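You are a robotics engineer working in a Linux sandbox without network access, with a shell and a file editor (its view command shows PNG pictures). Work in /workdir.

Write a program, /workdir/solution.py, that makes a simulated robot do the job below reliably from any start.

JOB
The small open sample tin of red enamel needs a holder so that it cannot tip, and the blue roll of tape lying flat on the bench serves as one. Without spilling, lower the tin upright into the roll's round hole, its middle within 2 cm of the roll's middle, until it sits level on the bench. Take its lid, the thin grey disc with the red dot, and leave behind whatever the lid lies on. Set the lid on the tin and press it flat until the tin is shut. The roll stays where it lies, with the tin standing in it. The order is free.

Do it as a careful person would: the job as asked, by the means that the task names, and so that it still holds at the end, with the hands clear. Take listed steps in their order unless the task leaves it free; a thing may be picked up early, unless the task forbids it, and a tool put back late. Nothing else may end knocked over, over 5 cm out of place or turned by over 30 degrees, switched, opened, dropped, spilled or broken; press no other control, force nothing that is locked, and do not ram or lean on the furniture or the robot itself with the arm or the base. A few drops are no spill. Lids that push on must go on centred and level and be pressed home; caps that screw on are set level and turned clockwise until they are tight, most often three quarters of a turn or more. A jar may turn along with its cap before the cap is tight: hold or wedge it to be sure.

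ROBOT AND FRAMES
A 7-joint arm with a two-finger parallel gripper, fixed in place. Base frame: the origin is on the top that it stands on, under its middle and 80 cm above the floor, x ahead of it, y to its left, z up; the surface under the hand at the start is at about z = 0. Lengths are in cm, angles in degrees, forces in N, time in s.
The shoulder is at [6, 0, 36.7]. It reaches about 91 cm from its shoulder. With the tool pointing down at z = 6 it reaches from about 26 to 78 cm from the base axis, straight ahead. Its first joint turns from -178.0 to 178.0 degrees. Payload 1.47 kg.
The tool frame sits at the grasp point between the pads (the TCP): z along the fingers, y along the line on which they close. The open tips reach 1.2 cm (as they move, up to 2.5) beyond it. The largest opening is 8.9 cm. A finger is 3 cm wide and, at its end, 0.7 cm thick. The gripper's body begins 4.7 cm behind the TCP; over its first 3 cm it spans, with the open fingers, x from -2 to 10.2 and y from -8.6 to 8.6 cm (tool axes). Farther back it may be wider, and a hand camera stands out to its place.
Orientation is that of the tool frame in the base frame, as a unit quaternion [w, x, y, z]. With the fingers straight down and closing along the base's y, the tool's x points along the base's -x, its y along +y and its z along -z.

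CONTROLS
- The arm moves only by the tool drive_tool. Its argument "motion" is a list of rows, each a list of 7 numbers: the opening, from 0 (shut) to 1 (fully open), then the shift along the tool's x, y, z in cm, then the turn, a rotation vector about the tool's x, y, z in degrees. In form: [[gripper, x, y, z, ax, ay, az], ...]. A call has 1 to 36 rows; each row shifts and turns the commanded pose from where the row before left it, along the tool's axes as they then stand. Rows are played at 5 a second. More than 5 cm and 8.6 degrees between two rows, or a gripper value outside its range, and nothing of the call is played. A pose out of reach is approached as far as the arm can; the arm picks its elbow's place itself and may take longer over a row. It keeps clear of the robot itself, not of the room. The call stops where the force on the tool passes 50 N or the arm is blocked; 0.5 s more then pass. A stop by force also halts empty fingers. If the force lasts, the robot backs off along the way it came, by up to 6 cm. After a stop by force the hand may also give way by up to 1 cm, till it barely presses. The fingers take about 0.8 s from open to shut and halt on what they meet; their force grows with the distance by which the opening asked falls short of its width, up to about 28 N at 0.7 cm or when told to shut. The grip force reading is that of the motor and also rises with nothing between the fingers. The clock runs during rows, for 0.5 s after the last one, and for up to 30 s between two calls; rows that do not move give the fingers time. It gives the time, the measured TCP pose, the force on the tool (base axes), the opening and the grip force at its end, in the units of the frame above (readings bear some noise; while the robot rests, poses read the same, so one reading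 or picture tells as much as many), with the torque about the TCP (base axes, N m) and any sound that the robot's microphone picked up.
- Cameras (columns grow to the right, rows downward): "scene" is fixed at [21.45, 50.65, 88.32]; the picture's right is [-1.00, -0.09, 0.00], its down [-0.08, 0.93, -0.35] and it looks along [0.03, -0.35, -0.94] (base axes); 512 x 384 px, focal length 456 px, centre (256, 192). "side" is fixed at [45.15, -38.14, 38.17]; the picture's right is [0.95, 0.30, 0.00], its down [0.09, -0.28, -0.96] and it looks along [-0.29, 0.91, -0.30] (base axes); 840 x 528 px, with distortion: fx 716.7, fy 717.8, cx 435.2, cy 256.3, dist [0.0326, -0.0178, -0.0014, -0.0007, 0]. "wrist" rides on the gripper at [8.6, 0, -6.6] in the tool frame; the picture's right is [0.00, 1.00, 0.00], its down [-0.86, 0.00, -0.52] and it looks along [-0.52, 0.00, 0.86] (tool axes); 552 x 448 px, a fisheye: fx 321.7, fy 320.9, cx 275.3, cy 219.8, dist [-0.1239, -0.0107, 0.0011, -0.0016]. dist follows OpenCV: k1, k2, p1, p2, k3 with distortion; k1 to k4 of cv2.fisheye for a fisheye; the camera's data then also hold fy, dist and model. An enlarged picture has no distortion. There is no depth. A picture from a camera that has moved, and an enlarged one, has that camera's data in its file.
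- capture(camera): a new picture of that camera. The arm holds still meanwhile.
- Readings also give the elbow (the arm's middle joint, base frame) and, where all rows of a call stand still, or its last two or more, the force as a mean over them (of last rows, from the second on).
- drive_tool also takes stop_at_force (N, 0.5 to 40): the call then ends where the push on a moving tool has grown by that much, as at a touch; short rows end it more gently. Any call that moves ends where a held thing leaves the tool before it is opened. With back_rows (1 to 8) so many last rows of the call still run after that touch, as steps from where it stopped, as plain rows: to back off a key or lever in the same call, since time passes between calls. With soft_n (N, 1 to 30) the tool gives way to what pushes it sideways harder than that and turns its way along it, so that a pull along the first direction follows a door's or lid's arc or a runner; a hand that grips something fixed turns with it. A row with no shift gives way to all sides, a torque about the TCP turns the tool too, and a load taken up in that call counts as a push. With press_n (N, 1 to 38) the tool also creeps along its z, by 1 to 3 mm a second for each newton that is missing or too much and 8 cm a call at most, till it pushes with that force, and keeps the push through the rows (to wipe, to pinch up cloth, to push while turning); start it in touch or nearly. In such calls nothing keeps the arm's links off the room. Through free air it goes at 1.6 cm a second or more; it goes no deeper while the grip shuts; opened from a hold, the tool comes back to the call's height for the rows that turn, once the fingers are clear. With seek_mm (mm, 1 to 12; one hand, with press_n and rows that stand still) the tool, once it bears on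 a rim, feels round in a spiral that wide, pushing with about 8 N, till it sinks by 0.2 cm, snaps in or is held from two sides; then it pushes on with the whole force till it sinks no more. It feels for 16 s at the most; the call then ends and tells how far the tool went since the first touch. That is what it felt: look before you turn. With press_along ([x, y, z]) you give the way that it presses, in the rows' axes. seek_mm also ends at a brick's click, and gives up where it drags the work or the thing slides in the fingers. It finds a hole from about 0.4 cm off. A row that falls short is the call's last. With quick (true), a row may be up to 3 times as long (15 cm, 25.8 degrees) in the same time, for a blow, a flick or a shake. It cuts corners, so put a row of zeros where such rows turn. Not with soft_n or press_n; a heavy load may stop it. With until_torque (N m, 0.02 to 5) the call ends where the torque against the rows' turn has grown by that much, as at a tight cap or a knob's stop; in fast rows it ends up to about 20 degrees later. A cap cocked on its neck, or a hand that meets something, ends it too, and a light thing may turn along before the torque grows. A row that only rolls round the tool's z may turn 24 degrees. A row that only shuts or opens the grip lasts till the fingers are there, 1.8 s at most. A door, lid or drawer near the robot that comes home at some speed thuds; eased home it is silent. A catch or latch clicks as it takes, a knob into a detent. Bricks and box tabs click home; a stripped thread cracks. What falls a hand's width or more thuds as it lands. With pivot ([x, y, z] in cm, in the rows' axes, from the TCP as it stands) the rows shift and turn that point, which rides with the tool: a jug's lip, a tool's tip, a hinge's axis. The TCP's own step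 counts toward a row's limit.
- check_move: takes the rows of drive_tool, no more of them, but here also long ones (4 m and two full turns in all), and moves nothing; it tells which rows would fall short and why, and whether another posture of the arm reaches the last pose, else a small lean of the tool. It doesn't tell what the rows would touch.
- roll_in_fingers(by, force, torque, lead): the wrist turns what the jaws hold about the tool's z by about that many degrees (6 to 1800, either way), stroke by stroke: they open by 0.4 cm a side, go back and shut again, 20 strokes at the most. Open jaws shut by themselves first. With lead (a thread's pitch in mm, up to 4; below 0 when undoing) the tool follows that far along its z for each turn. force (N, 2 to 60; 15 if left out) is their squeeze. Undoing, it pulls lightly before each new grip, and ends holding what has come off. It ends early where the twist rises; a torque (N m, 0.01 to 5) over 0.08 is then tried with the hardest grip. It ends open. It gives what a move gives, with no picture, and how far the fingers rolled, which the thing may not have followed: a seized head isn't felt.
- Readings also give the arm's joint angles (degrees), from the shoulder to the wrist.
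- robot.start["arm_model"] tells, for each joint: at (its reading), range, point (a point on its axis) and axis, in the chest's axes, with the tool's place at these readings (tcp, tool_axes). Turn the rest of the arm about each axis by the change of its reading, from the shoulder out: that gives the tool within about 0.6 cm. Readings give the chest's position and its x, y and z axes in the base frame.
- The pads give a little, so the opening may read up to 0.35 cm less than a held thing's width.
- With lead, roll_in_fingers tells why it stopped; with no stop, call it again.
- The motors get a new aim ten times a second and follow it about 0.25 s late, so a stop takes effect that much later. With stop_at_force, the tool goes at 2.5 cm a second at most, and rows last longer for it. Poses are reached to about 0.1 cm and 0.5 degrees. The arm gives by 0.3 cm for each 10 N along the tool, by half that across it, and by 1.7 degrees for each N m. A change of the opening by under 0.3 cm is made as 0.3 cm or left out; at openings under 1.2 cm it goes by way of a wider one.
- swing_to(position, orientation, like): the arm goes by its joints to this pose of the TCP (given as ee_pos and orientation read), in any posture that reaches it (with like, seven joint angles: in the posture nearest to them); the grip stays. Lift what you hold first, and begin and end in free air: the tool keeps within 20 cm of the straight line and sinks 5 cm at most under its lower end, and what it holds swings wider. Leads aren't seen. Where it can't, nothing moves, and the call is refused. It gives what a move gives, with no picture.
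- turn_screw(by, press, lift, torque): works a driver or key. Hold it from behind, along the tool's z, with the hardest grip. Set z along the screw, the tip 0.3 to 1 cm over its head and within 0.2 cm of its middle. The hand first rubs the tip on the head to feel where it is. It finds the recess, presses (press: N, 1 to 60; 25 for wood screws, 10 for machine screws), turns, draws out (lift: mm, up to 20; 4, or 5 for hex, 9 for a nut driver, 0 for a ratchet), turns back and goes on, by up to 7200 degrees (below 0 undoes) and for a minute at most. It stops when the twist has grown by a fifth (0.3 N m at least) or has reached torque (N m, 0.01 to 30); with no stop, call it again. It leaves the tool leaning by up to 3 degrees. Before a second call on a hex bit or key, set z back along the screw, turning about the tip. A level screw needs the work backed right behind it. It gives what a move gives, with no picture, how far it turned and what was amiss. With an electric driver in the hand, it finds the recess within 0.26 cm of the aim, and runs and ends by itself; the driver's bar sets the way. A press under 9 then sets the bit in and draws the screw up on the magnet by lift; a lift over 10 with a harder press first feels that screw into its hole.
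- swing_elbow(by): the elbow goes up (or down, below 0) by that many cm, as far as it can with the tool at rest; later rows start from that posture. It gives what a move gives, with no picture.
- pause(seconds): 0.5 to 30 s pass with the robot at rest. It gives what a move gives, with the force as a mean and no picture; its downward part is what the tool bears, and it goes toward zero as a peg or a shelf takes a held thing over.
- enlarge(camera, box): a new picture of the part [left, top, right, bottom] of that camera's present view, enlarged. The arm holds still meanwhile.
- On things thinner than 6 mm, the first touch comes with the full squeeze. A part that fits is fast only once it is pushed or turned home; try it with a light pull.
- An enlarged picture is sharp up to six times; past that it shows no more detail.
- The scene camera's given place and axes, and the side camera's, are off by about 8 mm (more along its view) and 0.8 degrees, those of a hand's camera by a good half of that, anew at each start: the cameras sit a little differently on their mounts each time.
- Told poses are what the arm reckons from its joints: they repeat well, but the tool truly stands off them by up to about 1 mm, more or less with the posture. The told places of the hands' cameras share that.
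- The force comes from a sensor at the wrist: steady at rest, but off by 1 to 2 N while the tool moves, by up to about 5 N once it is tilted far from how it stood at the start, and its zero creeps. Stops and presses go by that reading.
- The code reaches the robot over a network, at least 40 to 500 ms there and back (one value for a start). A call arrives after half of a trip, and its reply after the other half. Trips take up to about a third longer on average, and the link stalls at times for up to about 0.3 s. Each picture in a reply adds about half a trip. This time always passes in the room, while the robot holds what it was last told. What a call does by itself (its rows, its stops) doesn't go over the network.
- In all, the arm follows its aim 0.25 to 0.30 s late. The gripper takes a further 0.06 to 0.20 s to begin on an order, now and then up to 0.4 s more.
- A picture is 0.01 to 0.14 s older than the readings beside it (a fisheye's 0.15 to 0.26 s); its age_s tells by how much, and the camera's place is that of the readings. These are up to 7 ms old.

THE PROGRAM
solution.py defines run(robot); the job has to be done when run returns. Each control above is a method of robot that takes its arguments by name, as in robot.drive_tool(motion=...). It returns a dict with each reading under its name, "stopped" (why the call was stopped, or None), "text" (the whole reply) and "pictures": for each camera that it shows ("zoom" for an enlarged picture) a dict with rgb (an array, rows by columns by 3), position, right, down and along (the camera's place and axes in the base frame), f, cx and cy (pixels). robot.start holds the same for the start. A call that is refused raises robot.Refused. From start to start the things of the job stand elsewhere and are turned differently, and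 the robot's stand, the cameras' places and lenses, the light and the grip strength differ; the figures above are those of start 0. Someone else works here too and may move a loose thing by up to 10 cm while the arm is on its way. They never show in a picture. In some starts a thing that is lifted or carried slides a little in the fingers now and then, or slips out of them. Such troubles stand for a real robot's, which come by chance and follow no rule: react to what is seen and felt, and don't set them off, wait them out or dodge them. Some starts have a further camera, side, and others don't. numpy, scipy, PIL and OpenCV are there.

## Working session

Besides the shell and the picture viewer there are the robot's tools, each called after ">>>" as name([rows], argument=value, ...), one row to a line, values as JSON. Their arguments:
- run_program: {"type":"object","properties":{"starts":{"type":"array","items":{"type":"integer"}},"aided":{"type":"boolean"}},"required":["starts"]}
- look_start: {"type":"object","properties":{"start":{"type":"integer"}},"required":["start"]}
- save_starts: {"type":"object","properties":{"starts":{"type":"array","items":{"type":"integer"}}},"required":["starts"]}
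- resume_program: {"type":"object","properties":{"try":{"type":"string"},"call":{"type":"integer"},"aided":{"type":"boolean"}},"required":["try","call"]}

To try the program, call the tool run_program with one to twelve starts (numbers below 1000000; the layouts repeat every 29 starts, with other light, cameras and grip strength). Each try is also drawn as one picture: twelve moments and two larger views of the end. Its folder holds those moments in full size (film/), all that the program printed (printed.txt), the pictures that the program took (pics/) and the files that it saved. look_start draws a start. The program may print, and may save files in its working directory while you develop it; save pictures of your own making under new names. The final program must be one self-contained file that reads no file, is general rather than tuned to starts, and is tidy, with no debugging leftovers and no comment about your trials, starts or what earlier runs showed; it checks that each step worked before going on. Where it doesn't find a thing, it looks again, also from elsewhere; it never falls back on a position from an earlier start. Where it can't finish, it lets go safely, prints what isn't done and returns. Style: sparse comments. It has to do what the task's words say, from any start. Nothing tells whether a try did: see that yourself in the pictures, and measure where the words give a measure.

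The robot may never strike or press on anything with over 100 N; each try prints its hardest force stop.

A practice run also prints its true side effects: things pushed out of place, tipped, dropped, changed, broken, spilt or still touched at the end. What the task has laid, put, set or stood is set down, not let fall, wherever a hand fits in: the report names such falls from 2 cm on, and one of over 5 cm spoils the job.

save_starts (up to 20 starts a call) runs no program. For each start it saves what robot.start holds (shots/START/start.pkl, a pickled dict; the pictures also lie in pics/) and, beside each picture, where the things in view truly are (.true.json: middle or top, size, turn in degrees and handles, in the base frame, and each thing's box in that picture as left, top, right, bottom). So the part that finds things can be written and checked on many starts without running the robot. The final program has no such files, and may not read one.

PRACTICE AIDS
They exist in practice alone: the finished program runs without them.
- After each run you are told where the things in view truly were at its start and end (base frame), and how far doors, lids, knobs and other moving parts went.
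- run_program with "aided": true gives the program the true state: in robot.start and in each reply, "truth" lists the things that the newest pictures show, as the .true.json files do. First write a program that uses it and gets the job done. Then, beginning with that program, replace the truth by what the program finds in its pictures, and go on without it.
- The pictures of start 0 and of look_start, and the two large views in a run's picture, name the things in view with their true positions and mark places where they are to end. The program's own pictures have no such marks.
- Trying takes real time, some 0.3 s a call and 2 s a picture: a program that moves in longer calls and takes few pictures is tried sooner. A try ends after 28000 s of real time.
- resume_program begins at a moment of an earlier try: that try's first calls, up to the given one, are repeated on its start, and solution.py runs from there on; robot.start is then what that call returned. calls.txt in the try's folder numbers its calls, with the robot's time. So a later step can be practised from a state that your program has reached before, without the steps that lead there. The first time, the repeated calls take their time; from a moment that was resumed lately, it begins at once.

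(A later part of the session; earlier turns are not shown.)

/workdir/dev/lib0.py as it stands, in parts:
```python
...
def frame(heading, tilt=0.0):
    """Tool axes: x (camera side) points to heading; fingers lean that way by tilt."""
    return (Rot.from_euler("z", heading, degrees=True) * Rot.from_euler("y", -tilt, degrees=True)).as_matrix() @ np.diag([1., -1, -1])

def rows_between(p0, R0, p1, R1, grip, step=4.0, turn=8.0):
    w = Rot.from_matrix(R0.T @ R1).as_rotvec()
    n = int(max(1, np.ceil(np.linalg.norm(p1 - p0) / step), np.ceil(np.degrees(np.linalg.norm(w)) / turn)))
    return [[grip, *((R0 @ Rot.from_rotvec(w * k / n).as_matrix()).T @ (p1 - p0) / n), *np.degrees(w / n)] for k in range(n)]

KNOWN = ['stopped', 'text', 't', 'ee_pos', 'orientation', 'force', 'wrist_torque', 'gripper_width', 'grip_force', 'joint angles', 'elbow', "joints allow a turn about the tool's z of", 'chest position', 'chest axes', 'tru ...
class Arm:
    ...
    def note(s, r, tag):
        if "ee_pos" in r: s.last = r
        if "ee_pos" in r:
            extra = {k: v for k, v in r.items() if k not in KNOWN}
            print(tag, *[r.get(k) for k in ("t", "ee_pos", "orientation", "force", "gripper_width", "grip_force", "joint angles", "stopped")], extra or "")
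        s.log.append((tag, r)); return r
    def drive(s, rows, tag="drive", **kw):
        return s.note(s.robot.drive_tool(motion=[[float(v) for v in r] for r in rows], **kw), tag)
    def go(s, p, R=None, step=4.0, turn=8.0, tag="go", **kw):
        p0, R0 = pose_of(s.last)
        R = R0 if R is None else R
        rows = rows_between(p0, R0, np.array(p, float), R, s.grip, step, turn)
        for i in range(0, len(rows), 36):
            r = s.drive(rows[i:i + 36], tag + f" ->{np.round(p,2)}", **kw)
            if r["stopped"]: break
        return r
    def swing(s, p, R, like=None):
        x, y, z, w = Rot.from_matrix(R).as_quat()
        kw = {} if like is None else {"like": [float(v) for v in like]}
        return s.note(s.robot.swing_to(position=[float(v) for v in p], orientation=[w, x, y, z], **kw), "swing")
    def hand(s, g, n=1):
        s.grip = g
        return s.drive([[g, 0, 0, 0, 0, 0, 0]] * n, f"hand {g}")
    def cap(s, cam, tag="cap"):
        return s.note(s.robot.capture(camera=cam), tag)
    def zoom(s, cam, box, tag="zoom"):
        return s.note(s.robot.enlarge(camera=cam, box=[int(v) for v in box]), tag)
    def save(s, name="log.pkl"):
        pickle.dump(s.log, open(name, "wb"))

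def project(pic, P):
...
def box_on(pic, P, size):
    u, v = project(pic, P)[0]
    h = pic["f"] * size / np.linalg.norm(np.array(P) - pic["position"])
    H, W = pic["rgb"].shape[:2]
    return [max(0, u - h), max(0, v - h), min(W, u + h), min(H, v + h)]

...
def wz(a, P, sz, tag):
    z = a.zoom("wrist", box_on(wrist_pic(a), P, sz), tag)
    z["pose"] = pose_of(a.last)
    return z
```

```bash
cd /workdir; ls runs; sed -n '55,200p' runs/004_start0/printed.txt | grep -v "^\['t" | sed -e 's/stopped in row.*//' | cut -c1-200
```

```text
003_start0
004_start0
go ->[50 20 20] 99.1 [50.03, 19.95, 20.13] [-0.001, 0.976, 0.218, -0.002] [0.1, 0.0, 0.2] 8.87 0.1 [40.8, 13.1, -16.9, 123.5, 5.7, 44.2, -5.0] None 
go ->[50 20  6] 100.6 [50.08, 20.06, 6.07] [-0.001, 0.977, 0.215, 0.002] [0.2, 0.4, 0.1] 8.87 0.0 [38.2, 32.4, -12.5, 124.2, 16.3, 24.6, -12.1] None 
x+.03 101.5 [49.99, 20.05, 6.02] [-0.001, 0.977, 0.215, 0.002] [-0.1, 0.1, -0.1] 8.87 0.1 [38.1, 32.4, -12.5, 124.4, 16.4, 24.4, -12.2] None 
x+.03 102.5 [50.11, 20.13, 6.0] [-0.001, 0.977, 0.215, 0.002] [-0.1, -0.1, 0.1] 8.87 0.1 [38.2, 32.6, -12.4, 124.1, 16.3, 24.6, -12.1] None 
x+.03 103.4 [50.11, 20.12, 6.0] [-0.001, 0.977, 0.215, 0.002] [-0.1, -0.1, -0.1] 8.87 0.0 [38.2, 32.5, -12.4, 124.1, 16.3, 24.5, -12.1] None 
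x+.03 104.3 [50.11, 20.12, 6.0] [-0.001, 0.977, 0.215, 0.002] [0.0, 0.0, 0.2] 8.87 0.1 [38.2, 32.5, -12.4, 124.1, 16.3, 24.5, -12.1] None 
x+.03 105.2 [50.2, 20.11, 6.02] [-0.001, 0.977, 0.215, 0.002] [-0.1, 0.0, -0.1] 8.87 0.0 [38.1, 32.7, -12.4, 123.9, 16.3, 24.7, -12.1] None 
x+.03 106.2 [50.2, 20.12, 6.02] [-0.001, 0.977, 0.215, 0.002] [-0.2, -0.1, 0.0] 8.87 0.1 [38.1, 32.7, -12.4, 123.9, 16.3, 24.6, -12.1] None 
x-.03 107.1 [50.2, 20.12, 6.02] [-0.001, 0.977, 0.215, 0.002] [0.0, -0.2, 0.0] 8.87 0.1 [38.1, 32.7, -12.4, 123.9, 16.3, 24.6, -12.1] None 
x-.03 108.0 [50.2, 20.12, 6.02] [-0.001, 0.977, 0.215, 0.002] [-0.2, -0.1, 0.1] 8.87 0.1 [38.1, 32.7, -12.4, 123.9, 16.3, 24.6, -12.1] None 
x-.03 109.0 [50.07, 20.12, 6.0] [-0.001, 0.977, 0.215, 0.002] [0.0, -0.1, -0.1] 8.87 0.0 [38.2, 32.6, -12.4, 124.1, 16.3, 24.5, -12.1] None 
x-.03 109.9 [50.08, 20.11, 6.01] [-0.001, 0.977, 0.215, 0.002] [0.0, -0.1, 0.1] 8.87 0.0 [38.2, 32.6, -12.4, 124.1, 16.3, 24.5, -12.1] None 
x-.03 110.8 [50.08, 20.11, 6.0] [-0.001, 0.977, 0.215, 0.002] [0.0, -0.2, 0.0] 8.87 0.2 [38.2, 32.6, -12.4, 124.1, 16.3, 24.5, -12.1] None 
x-.03 111.8 [49.98, 20.04, 6.01] [-0.001, 0.977, 0.215, 0.002] [0.1, -0.2, -0.1] 8.87 0.1 [38.1, 32.4, -12.4, 124.4, 16.4, 24.4, -12.2] None 
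y+.03 112.7 [49.98, 20.05, 6.01] [-0.001, 0.977, 0.215, 0.002] [0.1, -0.1, 0.0] 8.87 0.1 [38.1, 32.4, -12.4, 124.4, 16.4, 24.4, -12.2] None 
y+.03 113.6 [49.99, 20.04, 6.01] [-0.001, 0.977, 0.215, 0.002] [0.3, -0.2, -0.1] 8.87 0.1 [38.1, 32.4, -12.4, 124.4, 16.4, 24.4, -12.2] None 
y+.03 114.5 [49.98, 20.04, 6.01] [-0.001, 0.977, 0.215, 0.002] [0.2, -0.1, -0.1] 8.87 0.0 [38.1, 32.4, -12.4, 124.4, 16.4, 24.4, -12.2] None 
y+.03 115.5 [50.12, 19.91, 6.0] [-0.001, 0.977, 0.215, 0.002] [-0.1, 0.1, 0.1] 8.87 0.0 [37.9, 32.5, -12.4, 124.3, 16.4, 24.5, -12.3] None 
y+.03 116.4 [50.11, 19.91, 6.01] [-0.001, 0.977, 0.215, 0.002] [-0.1, 0.1, 0.2] 8.87 0.0 [38.0, 32.5, -12.4, 124.3, 16.4, 24.5, -12.3] None 
y+.03 117.3 [50.11, 19.91, 6.01] [-0.001, 0.977, 0.215, 0.002] [-0.1, 0.1, 0.1] 8.87 0.0 [38.0, 32.5, -12.4, 124.3, 16.4, 24.5, -12.3] None 
y-.03 118.2 [50.11, 19.91, 6.01] [-0.001, 0.977, 0.215, 0.002] [0.0, 0.0, 0.2] 8.87 0.0 [38.0, 32.5, -12.4, 124.3, 16.4, 24.5, -12.3] None 
y-.03 119.2 [50.11, 19.91, 6.01] [-0.001, 0.977, 0.215, 0.002] [0.1, 0.1, 0.1] 8.87 0.1 [38.0, 32.5, -12.4, 124.3, 16.4, 24.5, -12.3] None 
y-.03 120.1 [50.11, 19.91, 6.01] [-0.001, 0.977, 0.215, 0.002] [-0.1, 0.3, 0.1] 8.87 0.2 [38.0, 32.5, -12.4, 124.3, 16.4, 24.5, -12.3] None 
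y-.03 121.0 [50.1, 20.03, 6.0] [-0.001, 0.977, 0.215, 0.002] [-0.1, 0.3, -0.1] 8.87 0.1 [38.1, 32.5, -12.4, 124.2, 16.3, 24.5, -12.2] None 
y-.03 122.0 [50.1, 20.02, 6.0] [-0.001, 0.977, 0.215, 0.002] [-0.1, 0.3, -0.1] 8.87 0.0 [38.1, 32.5, -12.4, 124.2, 16.3, 24.5, -12.2] None 
y-.03 122.9 [50.0, 20.0, 5.99] [-0.001, 0.977, 0.215, 0.002] [-0.1, 0.1, 0.2] 8.87 0.1 [38.1, 32.4, -12.4, 124.4, 16.3, 24.4, -12.1] None 
z+.05 123.8 [50.0, 20.0, 5.99] [-0.001, 0.977, 0.215, 0.002] [-0.2, 0.2, 0.2] 8.87 0.0 [38.1, 32.4, -12.4, 124.4, 16.3, 24.4, -12.1] None 
z+.05 124.8 [50.0, 20.01, 5.88] [-0.001, 0.977, 0.215, 0.002] [0.0, 0.4, 0.2] 8.87 0.2 [38.0, 32.6, -12.3, 124.4, 16.4, 24.3, -12.2] None 
z+.05 125.7 [50.0, 20.02, 5.89] [-0.001, 0.977, 0.215, 0.002] [0.0, 0.4, 0.3] 8.87 0.1 [38.0, 32.6, -12.3, 124.4, 16.4, 24.2, -12.2] None 
z+.05 126.7 [49.98, 20.02, 5.78] [-0.001, 0.977, 0.215, 0.002] [-0.1, 0.0, 0.2] 8.87 0.0 [38.0, 32.8, -12.2, 124.3, 16.5, 24.1, -12.2] None 
go ->[50.  20.   4.5] 127.6 [50.09, 20.07, 4.6] [-0.001, 0.977, 0.215, 0.002] [0.0, 0.0, 0.0] 8.87 0.0 [37.3, 34.7, -11.4, 123.6, 17.1, 22.8, -12.7] None 
hand 1.0 128.7 [50.06, 20.04, 4.6] [-0.001, 0.977, 0.215, 0.002] [-0.4, 0.2, 0.1] 8.87 0.1 [37.3, 34.7, -11.4, 123.7, 17.0, 22.8, -12.7] None {'mean force': [-0.28, 0.07, -0.01]}
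touch 0 1.0 ->[50.  20.   0.5] 134.4 [50.03, 20.02, 1.23] [0.0, 0.977, 0.215, 0.002] [0.0, 0.4, 0.1] 8.87 0.1 [35.5, 40.0, -9.1, 122.0, 18.3, 19.0, -13.7] 
pause 135.5 [50.03, 20.01, 1.23] [-0.001, 0.977, 0.215, 0.003] [0.2, 0.4, 0.1] 8.87 0.0 [35.4, 40.0, -9.1, 122.0, 18.3, 19.0, -13.7] None {'mean force': [0.03, 0.37, 0.01]}
go ->[50.  20.   4.5] 137.3 [50.11, 19.99, 4.5] [-0.001, 0.976, 0.219, -0.002] [-0.2, -0.1, 0.3] 8.87 0.0 [36.6, 35.0, -10.9, 123.2, 16.4, 23.4, -12.9] None 
hand 0.9 138.6 [50.11, 20.08, 4.41] [0.001, 0.976, 0.218, -0.003] [0.0, 0.1, -0.1] 7.99 0.0 [37.0, 35.2, -11.2, 123.0, 16.2, 23.5, -12.4] None {'mean force': [-0.13, 0.1, -0.03]}
touch 0 0.9 ->[50.  20.   0.5] 143.8 [50.04, 20.03, 1.57] [0.001, 0.976, 0.218, -0.003] [0.1, 0.3, 0.6] 7.99 0.2 [35.4, 39.6, -9.3, 121.7, 17.3, 20.2, -13.3] 
pause 145.0 [50.03, 20.03, 1.57] [0.001, 0.976, 0.218, -0.003] [0.1, 0.4, 0.5] 7.99 0.4 [35.4, 39.6, -9.3, 121.7, 17.3, 20.2, -13.3] None {'mean force': [0.1, 0.29, 0.54]}
go ->[50.  20.   4.5] 145.9 [49.94, 19.94, 4.45] [0.0, 0.977, 0.215, 0.001] [-0.1, 0.1, 0.3] 7.99 0.0 [36.7, 34.8, -10.9, 123.8, 16.1, 22.6, -12.0] None 
hand 0.8 147.3 [49.98, 19.97, 4.49] [0.0, 0.977, 0.215, 0.001] [-0.1, 0.1, 0.1] 7.07 0.0 [36.7, 34.8, -10.9, 123.7, 16.1, 22.7, -11.9] None {'mean force': [-0.11, 0.11, 0.05]}
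touch 0 0.8 ->[50.  20.   0.5] 151.9 [50.04, 20.0, 1.87] [0.0, 0.977, 0.215, 0.001] [0.1, 0.2, 0.5] 7.07 0.0 [35.3, 39.0, -9.2, 122.2, 17.1, 19.9, -12.8] 
pause 153.1 [50.04, 20.01, 1.87] [0.0, 0.977, 0.215, 0.001] [0.0, 0.3, 0.4] 7.07 0.1 [35.3, 39.0, -9.2, 122.3, 17.1, 19.8, -12.7] None {'mean force': [0.08, 0.24, 0.44]}
go ->[50.  20.   4.5] 154.1 [49.96, 20.0, 4.5] [0.0, 0.976, 0.219, 0.0] [-0.2, 0.1, 0.0] 7.07 0.2 [36.4, 34.7, -10.6, 123.7, 15.6, 22.8, -12.1] None 
hand 0.0 156.1 [49.97, 20.0, 4.48] [0.0, 0.976, 0.219, 0.0] [0.0, 0.2, 0.0] 0.0 22.4 [36.4, 34.7, -10.6, 123.7, 15.6, 22.8, -12.1] None {'mean force': [-0.08, 0.17, -0.08]}
touch 0 0.0 ->[50.  20.   0.5] 159.9 [50.0, 20.01, 2.45] [0.0, 0.976, 0.219, 0.0] [-0.1, 0.1, 0.4] 0.0 22.7 [35.3, 38.0, -9.3, 122.6, 16.4, 20.5, -12.7] 
pause 161.1 [50.0, 20.0, 2.45] [0.0, 0.976, 0.219, 0.0] [0.0, 0.2, 0.3] 0.0 22.7 [35.3, 38.0, -9.3, 122.6, 16.4, 20.5, -12.7] None {'mean force': [0.03, 0.21, 0.3]}
go ->[50.  20.   4.5] 162.2 [49.95, 19.98, 4.46] [-0.026, 0.969, 0.214, 0.125] [0.1, -0.3, -0.5] 0.0 22.7 [28.3, 33.1, 0.1, 134.9, 21.7, -2.8, -18.4] None 
hand 1.0 164.1 [50.01, 19.95, 4.51] [-0.029, 0.968, 0.213, 0.125] [0.1, -0.1, 0.0] 8.87 0.1 [27.2, 33.0, 0.9, 134.9, 21.6, -3.0, -18.7] None {'mean force': [0.17, -0.18, -0.05]}
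touch 15 1.0 ->[50.  20.   0.5] 169.2 [49.95, 19.92, 1.61] [-0.028, 0.969, 0.213, 0.126] [-0.2, -0.1, 0.6] 8.87 0.1 [25.0, 38.6, 3.2, 133.0, 21.2, -6.8, -18.9] 
pause 170.4 [49.95, 19.92, 1.61] [-0.029, 0.968, 0.213, 0.125] [-0.1, -0.2, 0.4] 8.87 0.1 [24.9, 38.6, 3.2, 133.0, 21.1, -6.8, -18.9] None {'mean force': [-0.1, -0.13, 0.46]}
go ->[50.  20.   4.5] 171.3 [49.93, 20.04, 4.48] [-0.029, 0.968, 0.213, 0.13] [0.0, -0.4, 0.0] 8.87 0.0 [27.2, 33.2, 1.1, 135.3, 21.4, -4.0, -18.3] None 
hand 0.9 172.7 [49.98, 20.06, 4.48] [-0.029, 0.968, 0.213, 0.13] [0.2, 0.0, -0.3] 7.99 0.0 [27.3, 33.1, 1.0, 135.2, 21.4, -3.9, -18.3] None {'mean force': [0.18, 0.02, -0.1]}
touch 15 0.9 ->[50.  20.   0.5] 177.2 [49.97, 20.06, 1.92] [-0.029, 0.968, 0.213, 0.13] [0.0, -0.1, 0.2] 7.99 0.3 [25.3, 38.1, 3.1, 133.4, 20.9, -7.3, -18.5] 
pause 178.4 [49.97, 20.06, 1.93] [-0.029, 0.968, 0.213, 0.13] [0.1, -0.1, 0.1] 7.99 0.1 [25.3, 38.1, 3.1, 133.4, 20.9, -7.3, -18.5] None {'mean force': [0.14, -0.1, 0.2]}
go ->[50.  20.   4.5] 179.3 [49.94, 19.92, 4.5] [-0.026, 0.968, 0.217, 0.125] [0.3, 0.3, -0.3] 7.99 0.0 [28.1, 33.0, 0.0, 135.0, 20.9, -2.8, -18.2] None 
hand 0.8 181.1 [49.95, 19.96, 4.5] [-0.026, 0.968, 0.218, 0.125] [0.0, 0.1, -0.4] 7.07 0.2 [28.2, 33.0, 0.0, 135.0, 20.9, -2.8, -18.2] None {'mean force': [0.04, 0.15, -0.3]}
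touch 15 0.8 ->[50.  20.   0.5] 185.4 [49.99, 19.95, 2.17] [-0.027, 0.968, 0.218, 0.125] [-0.3, -0.3, 0.6] 7.07 0.2 [26.1, 37.4, 2.1, 133.4, 20.5, -5.8, -18.5] 
pause 186.6 [49.99, 19.95, 2.18] [-0.026, 0.968, 0.218, 0.125] [-0.2, -0.1, 0.6] 7.07 0.1 [26.1, 37.4, 2.0, 133.4, 20.6, -5.8, -18.5] None {'mean force': [-0.24, -0.22, 0.63]}
go ->[50.  20.   4.5] 187.5 [49.92, 19.98, 4.48] [-0.029, 0.968, 0.213, 0.13] [0.3, -0.4, -0.6] 7.07 0.1 [26.9, 33.1, 1.2, 135.4, 20.9, -4.0, -17.9] None 
hand 0.0 189.5 [49.96, 19.99, 4.52] [-0.029, 0.968, 0.213, 0.13] [0.2, 0.0, -0.3] 0.0 21.6 [26.9, 33.0, 1.2, 135.4, 20.9, -4.0, -18.0] None {'mean force': [0.07, 0.02, -0.23]}
touch 15 0.0 ->[50.  20.   0.5] 193.0 [49.94, 19.97, 2.75] [-0.029, 0.968, 0.213, 0.13] [0.1, -0.1, 0.4] 0.0 21.7 [25.5, 36.4, 2.6, 134.2, 20.6, -6.3, -18.1] 
pause 194.2 [49.94, 19.97, 2.75] [-0.029, 0.968, 0.213, 0.13] [0.0, 0.1, 0.4] 0.0 21.9 [25.4, 36.4, 2.7, 134.3, 20.6, -6.4, -18.2] None {'mean force': [0.14, 0.07, 0.39]}
go ->[50.  20.   4.5] 195.6 [49.99, 20.02, 4.45] [-0.066, 0.931, 0.209, 0.291] [0.0, -0.3, -0.2] 0.0 21.7 [10.5, 42.7, 15.7, 143.3, 10.6, -40.3, -16.7] None 
hand 1.0 197.5 [50.0, 20.02, 4.45] [-0.066, 0.932, 0.207, 0.291] [0.1, -0.5, 0.3] 8.87 0.0 [10.6, 42.7, 15.6, 143.3, 10.7, -40.4, -16.5] None {'mean force': [0.16, -0.43, 0.06]}
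touch 35 1.0 ->[50.  20.   0.5] 200.1 [50.07, 19.99, 3.51] [-0.066, 0.932, 0.207, 0.29] [0.3, -0.3, 0.7] 8.87 0.1 [10.8, 44.8, 15.3, 142.2, 10.3, -41.2, -16.6] 
pause 201.3 [50.06, 19.99, 3.51] [-0.066, 0.932, 0.207, 0.29] [0.5, -0.5, 0.7] 8.87 0.1 [10.7, 44.8, 15.3, 142.2, 10.3, -41.2, -16.6] None {'mean force': [0.42, -0.36, 0.69]}
go ->[50.  20.   4.5] 202.2 [49.95, 20.01, 4.44] [-0.066, 0.93, 0.208, 0.294] [0.6, -0.2, 0.3] 8.87 0.1 [10.7, 43.0, 15.5, 143.4, 10.6, -41.1, -16.5] None 
hand 0.9 203.6 [49.96, 20.03, 4.49] [-0.066, 0.931, 0.207, 0.294] [0.2, -0.3, 0.2] 7.99 0.1 [10.8, 42.9, 15.5, 143.4, 10.6, -41.1, -16.4] None {'mean force': [0.26, -0.21, 0.22]}
touch 35 0.9 ->[50.  20.   0.5] 205.9 [50.05, 20.0, 3.57] [-0.066, 0.931, 0.208, 0.293] [0.0, -0.4, 0.7] 7.99 0.1 [10.9, 44.9, 15.2, 142.3, 10.3, -41.8, -16.5] 
pause 207.1 [50.04, 20.0, 3.57] [-0.066, 0.931, 0.208, 0.293] [0.2, -0.3, 1.0] 7.99 0.0 [10.9, 44.9, 15.2, 142.3, 10.2, -41.8, -16.5] None {'mean force': [0.25, -0.31, 0.88]}
go ->[50.  20.   4.5] 208.1 [49.91, 20.04, 4.47] [-0.064, 0.931, 0.203, 0.297] [0.5, -0.6, -0.2] 7.99 0.1 [11.4, 43.2, 15.4, 143.4, 11.4, -41.9, -16.2] None 
hand 0.8 209.6 [49.92, 20.03, 4.47] [-0.064, 0.931, 0.204, 0.297] [0.4, -0.6, -0.2] 7.07 0.0 [11.4, 43.2, 15.4, 143.4, 11.3, -41.9, -16.2] None {'mean force': [0.35, -0.54, -0.17]}
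touch 35 0.8 ->[50.  20.   0.5] 212.0 [49.99, 20.04, 3.64] [-0.063, 0.931, 0.204, 0.297] [0.6, -0.3, 1.1] 7.07 0.0 [11.6, 45.0, 15.0, 142.4, 11.0, -42.5, -16.3] 
pause 213.2 [49.97, 20.04, 3.63] [-0.063, 0.931, 0.204, 0.297] [0.7, -0.1, 1.2] 7.07 0.0 [11.5, 45.0, 15.0, 142.4, 11.0, -42.5, -16.3] None {'mean force': [0.64, -0.22, 1.08]}
go ->[50.  20.   4.5] 214.1 [49.99, 20.0, 4.43] [-0.065, 0.932, 0.208, 0.291] [-0.1, -0.1, 0.0] 7.07 0.1 [11.0, 42.7, 15.3, 143.3, 10.6, -40.5, -16.4] None 
hand 0.0 215.8 [49.99, 20.02, 4.46] [-0.065, 0.931, 0.208, 0.292] [0.2, -0.3, -0.1] 0.0 17.3 [11.0, 42.7, 15.3, 143.3, 10.6, -40.5, -16.3] None {'mean force': [0.33, -0.29, -0.18]}
touch 35 0.0 ->[50.  20.   0.5] 218.3 [50.03, 20.01, 3.53] [-0.065, 0.932, 0.208, 0.291] [0.3, -0.6, 0.2] 0.0 17.1 [11.1, 44.7, 15.0, 142.3, 10.2, -41.4, -16.4] 
pause 219.5 [50.02, 20.01, 3.52] [-0.065, 0.932, 0.208, 0.291] [0.5, -0.5, 0.2] 0.0 17.6 [11.1, 44.7, 15.0, 142.3, 10.2, -41.4, -16.4] None {'mean force': [0.42, -0.52, 0.25]}
go ->[50 20 15] 221.3 [49.93, 19.98, 14.99] [-0.001, 0.976, 0.216, 0.003] [-0.3, 0.0, 0.0] 0.0 17.7 [44.5, 19.5, -20.1, 125.7, 11.2, 36.0, -8.4] None 
```

```bash
cd /workdir; cat > dev/ba.py <<'E'
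import pickle,sys,cv2,numpy as np
from scipy.optimize import least_squares
from scipy.spatial.transform import Rotation as Rot
from scipy.ndimage import map_coordinates, gaussian_filter1d
sys.path.insert(0,'dev')
from lib0 import project
def fix(pic,c):
    A=np.array([pic['right'],pic['down'],pic['along']]).T
    B=A@Rot.from_rotvec(np.radians(c[3:])).as_matrix()
    return dict(pic,position=pic['position']+A@c[:3],right=B[:,0],down=B[:,1],along=B[:,2])
def onplane(pic,uv,z):
    d=np.outer((uv[:,0]-pic['cx'])/pic['f'],pic['right'])+np.outer((uv[:,1]-pic['cy'])/pic['f'],pic['down'])+pic['along']
    return pic['position']+d*((z-pic['position'][2])/d[:,2:3])
def edges(pic,C,r,kind,band):
    im=pic['rgb'].astype(np.float32)
    F=im[...,0]-im[...,1] if kind=='red' else im[...,0]-im[...,2]
    a=np.linspace(0,2*np.pi,120,endpoint=False); s=np.arange(-band,band,0.01)
    P=C+(r+s)[None,:,None]*np.c_[np.cos(a),np.sin(a),0*a][:,None,:]
    uv=project(pic,P.reshape(-1,3))
    v=map_coordinates(F,[uv[:,1],uv[:,0]],order=1,mode='nearest').reshape(len(a),-1)
    g=-gaussian_filter1d(v,2.5,axis=1,order=1)
    k=g.argmax(1)
    return uv.reshape(len(a),-1,2)[np.arange(len(a)),k]
log=pickle.load(open(sys.argv[1],'rb'))
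O={'lid':[22.6,48.1,6.4,1.1],'roll':[42.6,35.8,2.5,4.1],'tin':[38.7,17.7,7.0,2.85]}
names=list(O)
V=[(t.split()[1],r['pictures']['zoom']) for t,r in log if t.startswith('view')]
x=np.r_[np.zeros(6),np.ravel([O[n] for n in names])]
for band in (0.9,0.4,0.15):
    E=[]
    for n,p in V:
        o=x[6+4*names.index(n):][:4]
        E.append(edges(fix(p,x[:6]),o[:3],o[3],'blue' if n=='roll' else 'red',band))
    def res(x,split=False):
        out=[]
        for (n,p),e in zip(V,E):
            o=x[6+4*names.index(n):][:4]
            q=onplane(fix(p,x[:6]),e,o[2])
            out.append(np.hypot(*(q[:,:2]-o[:2]).T)-o[3])
        return out if split else np.concatenate(out)
    x=least_squares(res,x,loss='soft_l1',f_scale=0.03).x
    print(x[:6].round(3),x[6:].reshape(3,4).round(3))
for (n,p),e,r in zip(V,E,res(x,True)):
    o=x[6+4*names.index(n):][:4]
    q=onplane(fix(p,x[:6]),e,o[2])
    f=least_squares(lambda c:np.hypot(*(q[:,:2]-c[:2]).T)-c[2],o[[0,1,3]],loss='soft_l1',f_scale=0.01)
    print(n,'med',np.median(abs(r)).round(3),(f.x-o[[0,1,3]]).round(3),np.median(abs(f.fun)).round(3))
E
python3 dev/ba.py runs/004_start0/log.pkl; ls runs/004_start0/film
```

```text
[-0.076  0.224  0.464 -0.048  0.318  0.663] [[22.575 48.128  6.459  1.103]
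 [42.528 35.817  2.539  4.11 ]
 [38.624 17.78   6.797  2.943]]
[-0.071  0.213  0.457 -0.087  0.311  0.658] [[22.577 48.128  6.46   1.103]
 [42.528 35.815  2.545  4.109]
 [38.63  17.768  6.756  2.942]]
[-0.072  0.213  0.458 -0.084  0.313  0.659] [[22.577 48.128  6.457  1.104]
 [42.528 35.815  2.544  4.109]
 [38.63  17.769  6.753  2.942]]
lid med 0.018 [ 0.014 -0.013 -0.   ] 0.002
lid med 0.008 [ 0.003 -0.004 -0.006] 0.002
lid med 0.001 [-0.005 -0.008  0.004] 0.003
lid med 0.01 [-0.004  0.013  0.004] 0.002
lid med 0.001 [-0.008 -0.001  0.002] 0.003
lid med 0.01 [-0.001 -0.014  0.006] 0.002
lid med 0.01 [-0.005  0.011 -0.009] 0.002
lid med 0.011 [0.006 0.018 0.001] 0.002
roll med 0.001 [-0.004  0.001 -0.002] 0.003
roll med 0.002 [ 0.003 -0.004 -0.002] 0.001
roll med 0.011 [ 0.013  0.009 -0.004] 0.003
roll med 0.008 [ 0.008 -0.006  0.001] 0.002
roll med 0.01 [-0.007 -0.008  0.002] 0.002
roll med 0.011 [-0.006  0.019  0.001] 0.002
roll med 0.009 [-0.012 -0.007  0.   ] 0.003
roll med 0.001 [ 0.004 -0.002  0.004] 0.001
tin med 0.01 [0.009 0.002 0.002] 0.003
tin med 0.009 [ 0.003 -0.009 -0.009] 0.004
tin med 0.009 [-0.012 -0.001  0.006] 0.006
tin med 0.009 [0.006 0.001 0.001] 0.006
tin med 0.01 [ 0.006 -0.011  0.   ] 0.002
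tin med 0.009 [0.002 0.003 0.005] 0.004
tin med 0.01 [-0.     0.011 -0.008] 0.002
tin med 0.01 [-0.016  0.004  0.005] 0.006
00_0s.png
01_18s.png
02_36s.png
03_49s.png
04_66s.png
05_84s.png
06_102s.png
07_121s.png
08_144s.png
09_160s.png
10_189s.png
11_221s.png
```

View /workdir/runs/004_start0/film.png

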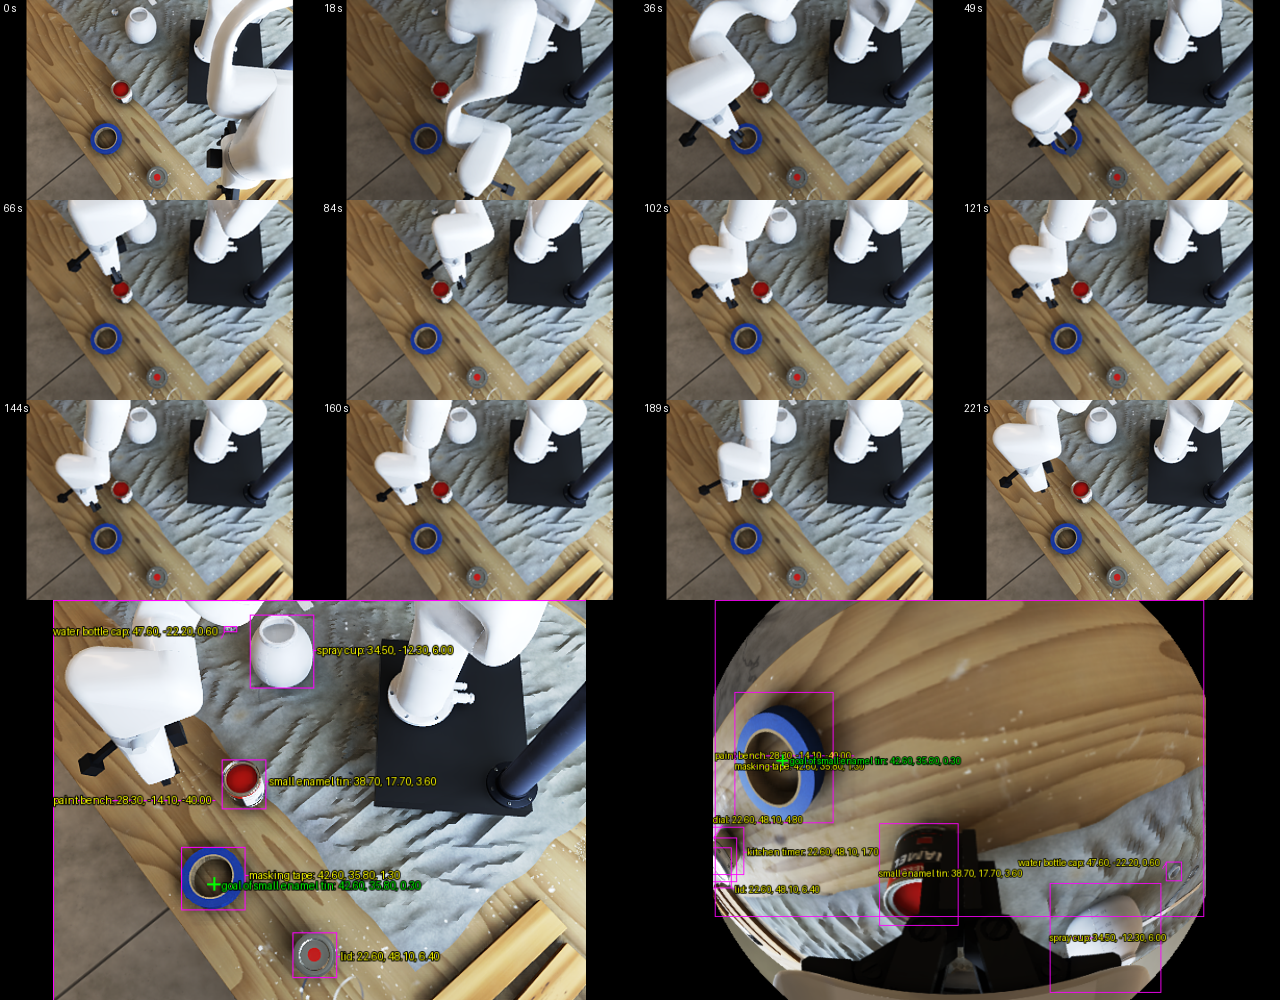

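```bash
cd /workdir; python3 - <<'E'
s=open('dev/lib0.py').read()
old=s[s.index('    def go(s, p'):s.index('    def swing')]
new='''    def go(s, p, R=None, step=4.0, turn=8.0, tag="go", **kw):
        R = s.R if R is None else R
        p = np.array(p, float)
        rows = rows_between(s.p, s.R, p, R, s.grip, step, turn)
        for i in range(0, len(rows), 36):
            r = s.drive(rows[i:i + 36], tag + f" ->{np.round(p,2)}", **kw)
            if r["stopped"]: break
        if r["stopped"]:
            d = (p - s.p) / np.linalg.norm(p - s.p)
            s.p = s.p + d * (d @ (np.array(r["ee_pos"]) - s.p))
        else:
            s.p, s.R = p, R
        return r
    def truth(s, r):
        print("   TRUTH", [(t["name"], t["centre"], t.get("tilt"), t.get("foot_top_z"), {k: v for k, v in t.items() if k not in ("name", "centre", "tilt", "foot_top_z", "size")}) for t in r.get("truth", []) if t["name"] in ("lid", "small enamel tin", "masking tape", "kitchen timer")])
'''
s=s.replace(old,new).replace('''        return s.note(s.robot.swing_to(''','''        s.p, s.R = np.array(p, float), R
        return s.note(s.robot.swing_to(''')
s=s.replace('extra = {k: v for k, v in r.items() if k not in KNOWN}','extra = {k: v for k, v in r.items() if k not in KNOWN and not k.startswith("stopped")}')
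open('dev/lib0.py','w').write(s)
E
cat > dev/e3.py <<'E'

def run(robot):
    a = Arm(robot)
    tin = np.array([38.63, 17.77, 0]); lid = np.array([22.58, 48.13, 0]); roll = np.array([42.53, 35.82, 0])
    Z = np.array([0, 0, 1.])
    side = robot.start["pictures"]["side"]
    def sz(P, size=5.5):
        a.truth(a.zoom("side", box_on(side, P, size), "side"))
    try:
        F = frame(100)
        a.go(lid + 25 * Z, F)
        a.go(lid + 10 * Z)
        a.go(lid + 7.95 * Z, step=0.5)
        sz(lid + 6 * Z)
        a.hand(0.85); a.hand(0.76, 3)
        sz(lid + 6 * Z)
        a.go(lid + 11 * Z, step=1)
        sz(lid + 9 * Z); wz(a, lid + 9.5 * Z, 5, "held lid")
        a.go(tin + 11 * Z, step=3)
        sz(tin + 8 * Z); wz(a, tin + 9.5 * Z, 5, "held lid")
        a.go(tin + 7.5 * Z, step=0.1, stop_at_force=2)
        sz(tin + 7 * Z); wz(a, tin + 7 * Z, 5, "held lid")
        a.hand(0.84, 2); a.hand(1.0, 2)
        sz(tin + 7 * Z)
        a.go(tin + 13 * Z)
        sz(tin + 7 * Z); wz(a, tin + 7 * Z, 5, "lid on")
        a.hand(0.0)
        a.go(tin + 10.6 * Z)
        a.go(tin + 8.5 * Z, step=0.1, stop_at_force=2)
        for i in range(14):
            r = a.go(a.p - 0.1 * Z, tag="press")
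            if r["force"][2] > 36: break
        sz(tin + 7 * Z)
        a.go(tin + 10.6 * Z)
        a.go(tin + 8.5 * Z, step=0.1, stop_at_force=2)
        a.go(tin + 13 * Z)
        a.hand(1.0)
        sz(tin + 7 * Z); wz(a, tin + 7 * Z, 5, "lid shut")
        a.go(tin + 5.5 * Z, step=1.0)
        a.hand(0.85); a.hand(0.7, 3)
        sz(tin + 5 * Z)
        a.go(tin + 9 * Z, step=1.0)
        a.note(robot.pause(seconds=0.5), "pause")
        sz(tin + 7 * Z, 7); wz(a, tin + 7 * Z, 7, "held tin"); a.cap("wrist")
        a.go(roll + 9 * Z, step=2)
        sz(roll + 5 * Z, 8); wz(a, roll + 5 * Z, 8, "held tin"); a.cap("wrist")
        a.go(roll + 5.0 * Z, step=0.15, stop_at_force=3)
        sz(roll + 5 * Z, 8)
        a.hand(0.9, 2); a.hand(1.0)
        a.go(roll + 18 * Z, step=2)
        sz(roll + 5 * Z, 8); wz(a, roll + 5 * Z, 8, "end")
    finally:
        a.save()
E
cat dev/lib0.py dev/e3.py > solution.py
```

```text
(no output)
```

>>> run_program(starts=[0], aided=true)

```text
start 0: the program ran to its end; ended at 76 s after 66 calls; force stops 0; side effects: none; picture: runs/005_start0/film.png
truly, at the start (base frame, cm): small enamel tin middle [38.7, 17.7, 3.6], turned 118.0 degrees; paint bench middle [28.3, -14.1, -40.0], turned 135.0 degrees; lid middle [22.6, 48.1, 6.4], turned 135.0 degrees; dial middle [22.6, 48.1, 4.8], turned to 0.0 degrees (shut 0.0, open 355.0); kitchen timer middle [22.6, 48.1, 1.7], turned 135.0 degrees; bare batten middle [-8.6, 47.9, 0.9], turned -137.0 degrees; pencilled batten middle [-14.3, 55.0, 0.9], turned -133.0 degrees
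truly, at the end (base frame, cm): small enamel tin middle [42.6, 35.9, 3.6], turned 117.0 degrees; paint bench middle [28.3, -14.1, -40.0], turned 135.0 degrees; lid middle [42.6, 35.9, 7.3], turned 133.0 degrees; masking tape middle [42.6, 35.8, 1.3], turned 135.0 degrees; dial middle [22.6, 48.1, 4.8], turned to 0.0 degrees (shut 0.0, open 355.0); kitchen timer middle [22.6, 48.1, 1.7], turned 135.0 degrees
truly, parts that move: dial turns from 0 (shut) to 355 (open) degrees: 0 at the start, 0 to 0 on the way, 0 at the end
 ('kitchen timer', [22.6, 48.1, 1.7], 0, [0.0, 3.5], {'yaw': 135.0})]
go ->[38.63 17.77  9.  ] 59.4 [38.56, 17.8, 8.99] [-0.001, 0.642, 0.767, -0.001] [0.0, 0.1, -2.5] 7.17 25.6 [41.3, 13.6, -11.1, 149.0, 8.5, 17.9, -77.8] None 
pause 60.6 [38.6, 17.8, 8.98] [-0.001, 0.642, 0.767, -0.001] [0.1, -0.1, -2.3] 7.17 25.9 [41.2, 13.7, -11.0, 149.0, 8.6, 17.9, -77.8] None {'mean force': [-0.05, -0.05, -2.43]}
   TRUTH [('small enamel tin', [38.6, 17.8, 7.0], 0, [3.5, 10.6], {'yaw': 118.0}), ('lid', [38.6, 17.8, 10.8], 0, [10.6, 11.0], {'yaw': 134.0}), ('masking tape', [42.6, 35.8, 1.3], 0, [0.0, 2.5], {'yaw': 135.0}), ('kitchen timer', [22.6, 48.1, 1.7], 0, [0.0, 3.5], {'yaw': 135.0})]
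go ->[42.53 35.82  9.  ] 64.2 [42.6, 35.83, 8.95] [0.0, 0.642, 0.767, -0.001] [0.0, 0.0, -2.5] 7.17 26.2 [52.6, 31.2, -8.0, 118.3, 8.1, 31.2, -61.4] None 
   TRUTH [('small enamel tin', [42.5, 35.9, 7.0], 0, [3.4, 10.6], {'yaw': 118.0}), ('lid', [42.6, 35.9, 10.8], 0, [10.6, 11.0], {'yaw': 134.0}), ('masking tape', [42.6, 35.8, 1.3], 0, [0.0, 2.5], {'yaw': 135.0}), ('kitchen timer', [22.6, 48.1, 1.7], 0, [0.0, 3.5], {'yaw': 135.0})]
go ->[42.53 35.82  5.  ] 70.9 [42.54, 35.84, 5.51] [-0.001, 0.642, 0.767, -0.001] [-0.1, 0.5, -2.1] 7.17 26.3 [52.9, 36.2, -8.0, 117.4, 10.5, 27.1, -63.1] stopped in row 26: the force on the tool changed by as much as was asked; the commanded pose now lies on the row's line, as far along as the tool got 
   TRUTH [('small enamel tin', [42.5, 35.9, 3.6], 0, [0.0, 7.2], {'yaw': 117.0}), ('lid', [42.5, 35.9, 7.4], 0, [7.2, 7.6], {'yaw': 134.0}), ('masking tape', [42.6, 35.8, 1.3], 0, [0.0, 2.5], {'yaw': 135.0}), ('kitchen timer', [22.6, 48.1, 1.7], 0, [0.0, 3.5], {'yaw': 135.0})]
hand 0.9 72.6 [42.56, 35.86, 5.51] [-0.001, 0.641, 0.767, -0.001] [-0.2, 0.6, -0.2] 8.02 0.0 [52.9, 36.2, -8.0, 117.4, 10.5, 27.1, -63.1] None {'mean force': [-0.17, 0.53, -0.74]}
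hand 1.0 73.7 [42.56, 35.86, 5.5] [-0.001, 0.641, 0.767, -0.001] [-0.3, 0.4, -0.2] 8.87 0.1 [52.9, 36.2, -8.0, 117.4, 10.5, 27.1, -63.1] None {'mean force': [-0.2, 0.56, -0.22]}
go ->[42.53 35.82 18.  ] 75.8 [42.58, 35.83, 18.02] [0.0, 0.642, 0.767, 0.0] [-0.1, 0.2, -0.3] 8.87 0.1 [54.1, 19.7, -10.1, 117.8, 5.0, 42.9, -59.3] None 
   TRUTH [('small enamel tin', [42.6, 35.9, 3.6], 0, [0.0, 7.1], {'yaw': 117.0}), ('lid', [42.6, 35.9, 7.3], 0, [7.2, 7.5], {'yaw': 133.0}), ('masking tape', [42.6, 35.8, 1.3], 0, [0.0, 2.5], {'yaw': 135.0}), ('kitchen timer', [22.6, 48.1, 1.7], 0, [0.0, 3.5], {'yaw': 135.0})]
```

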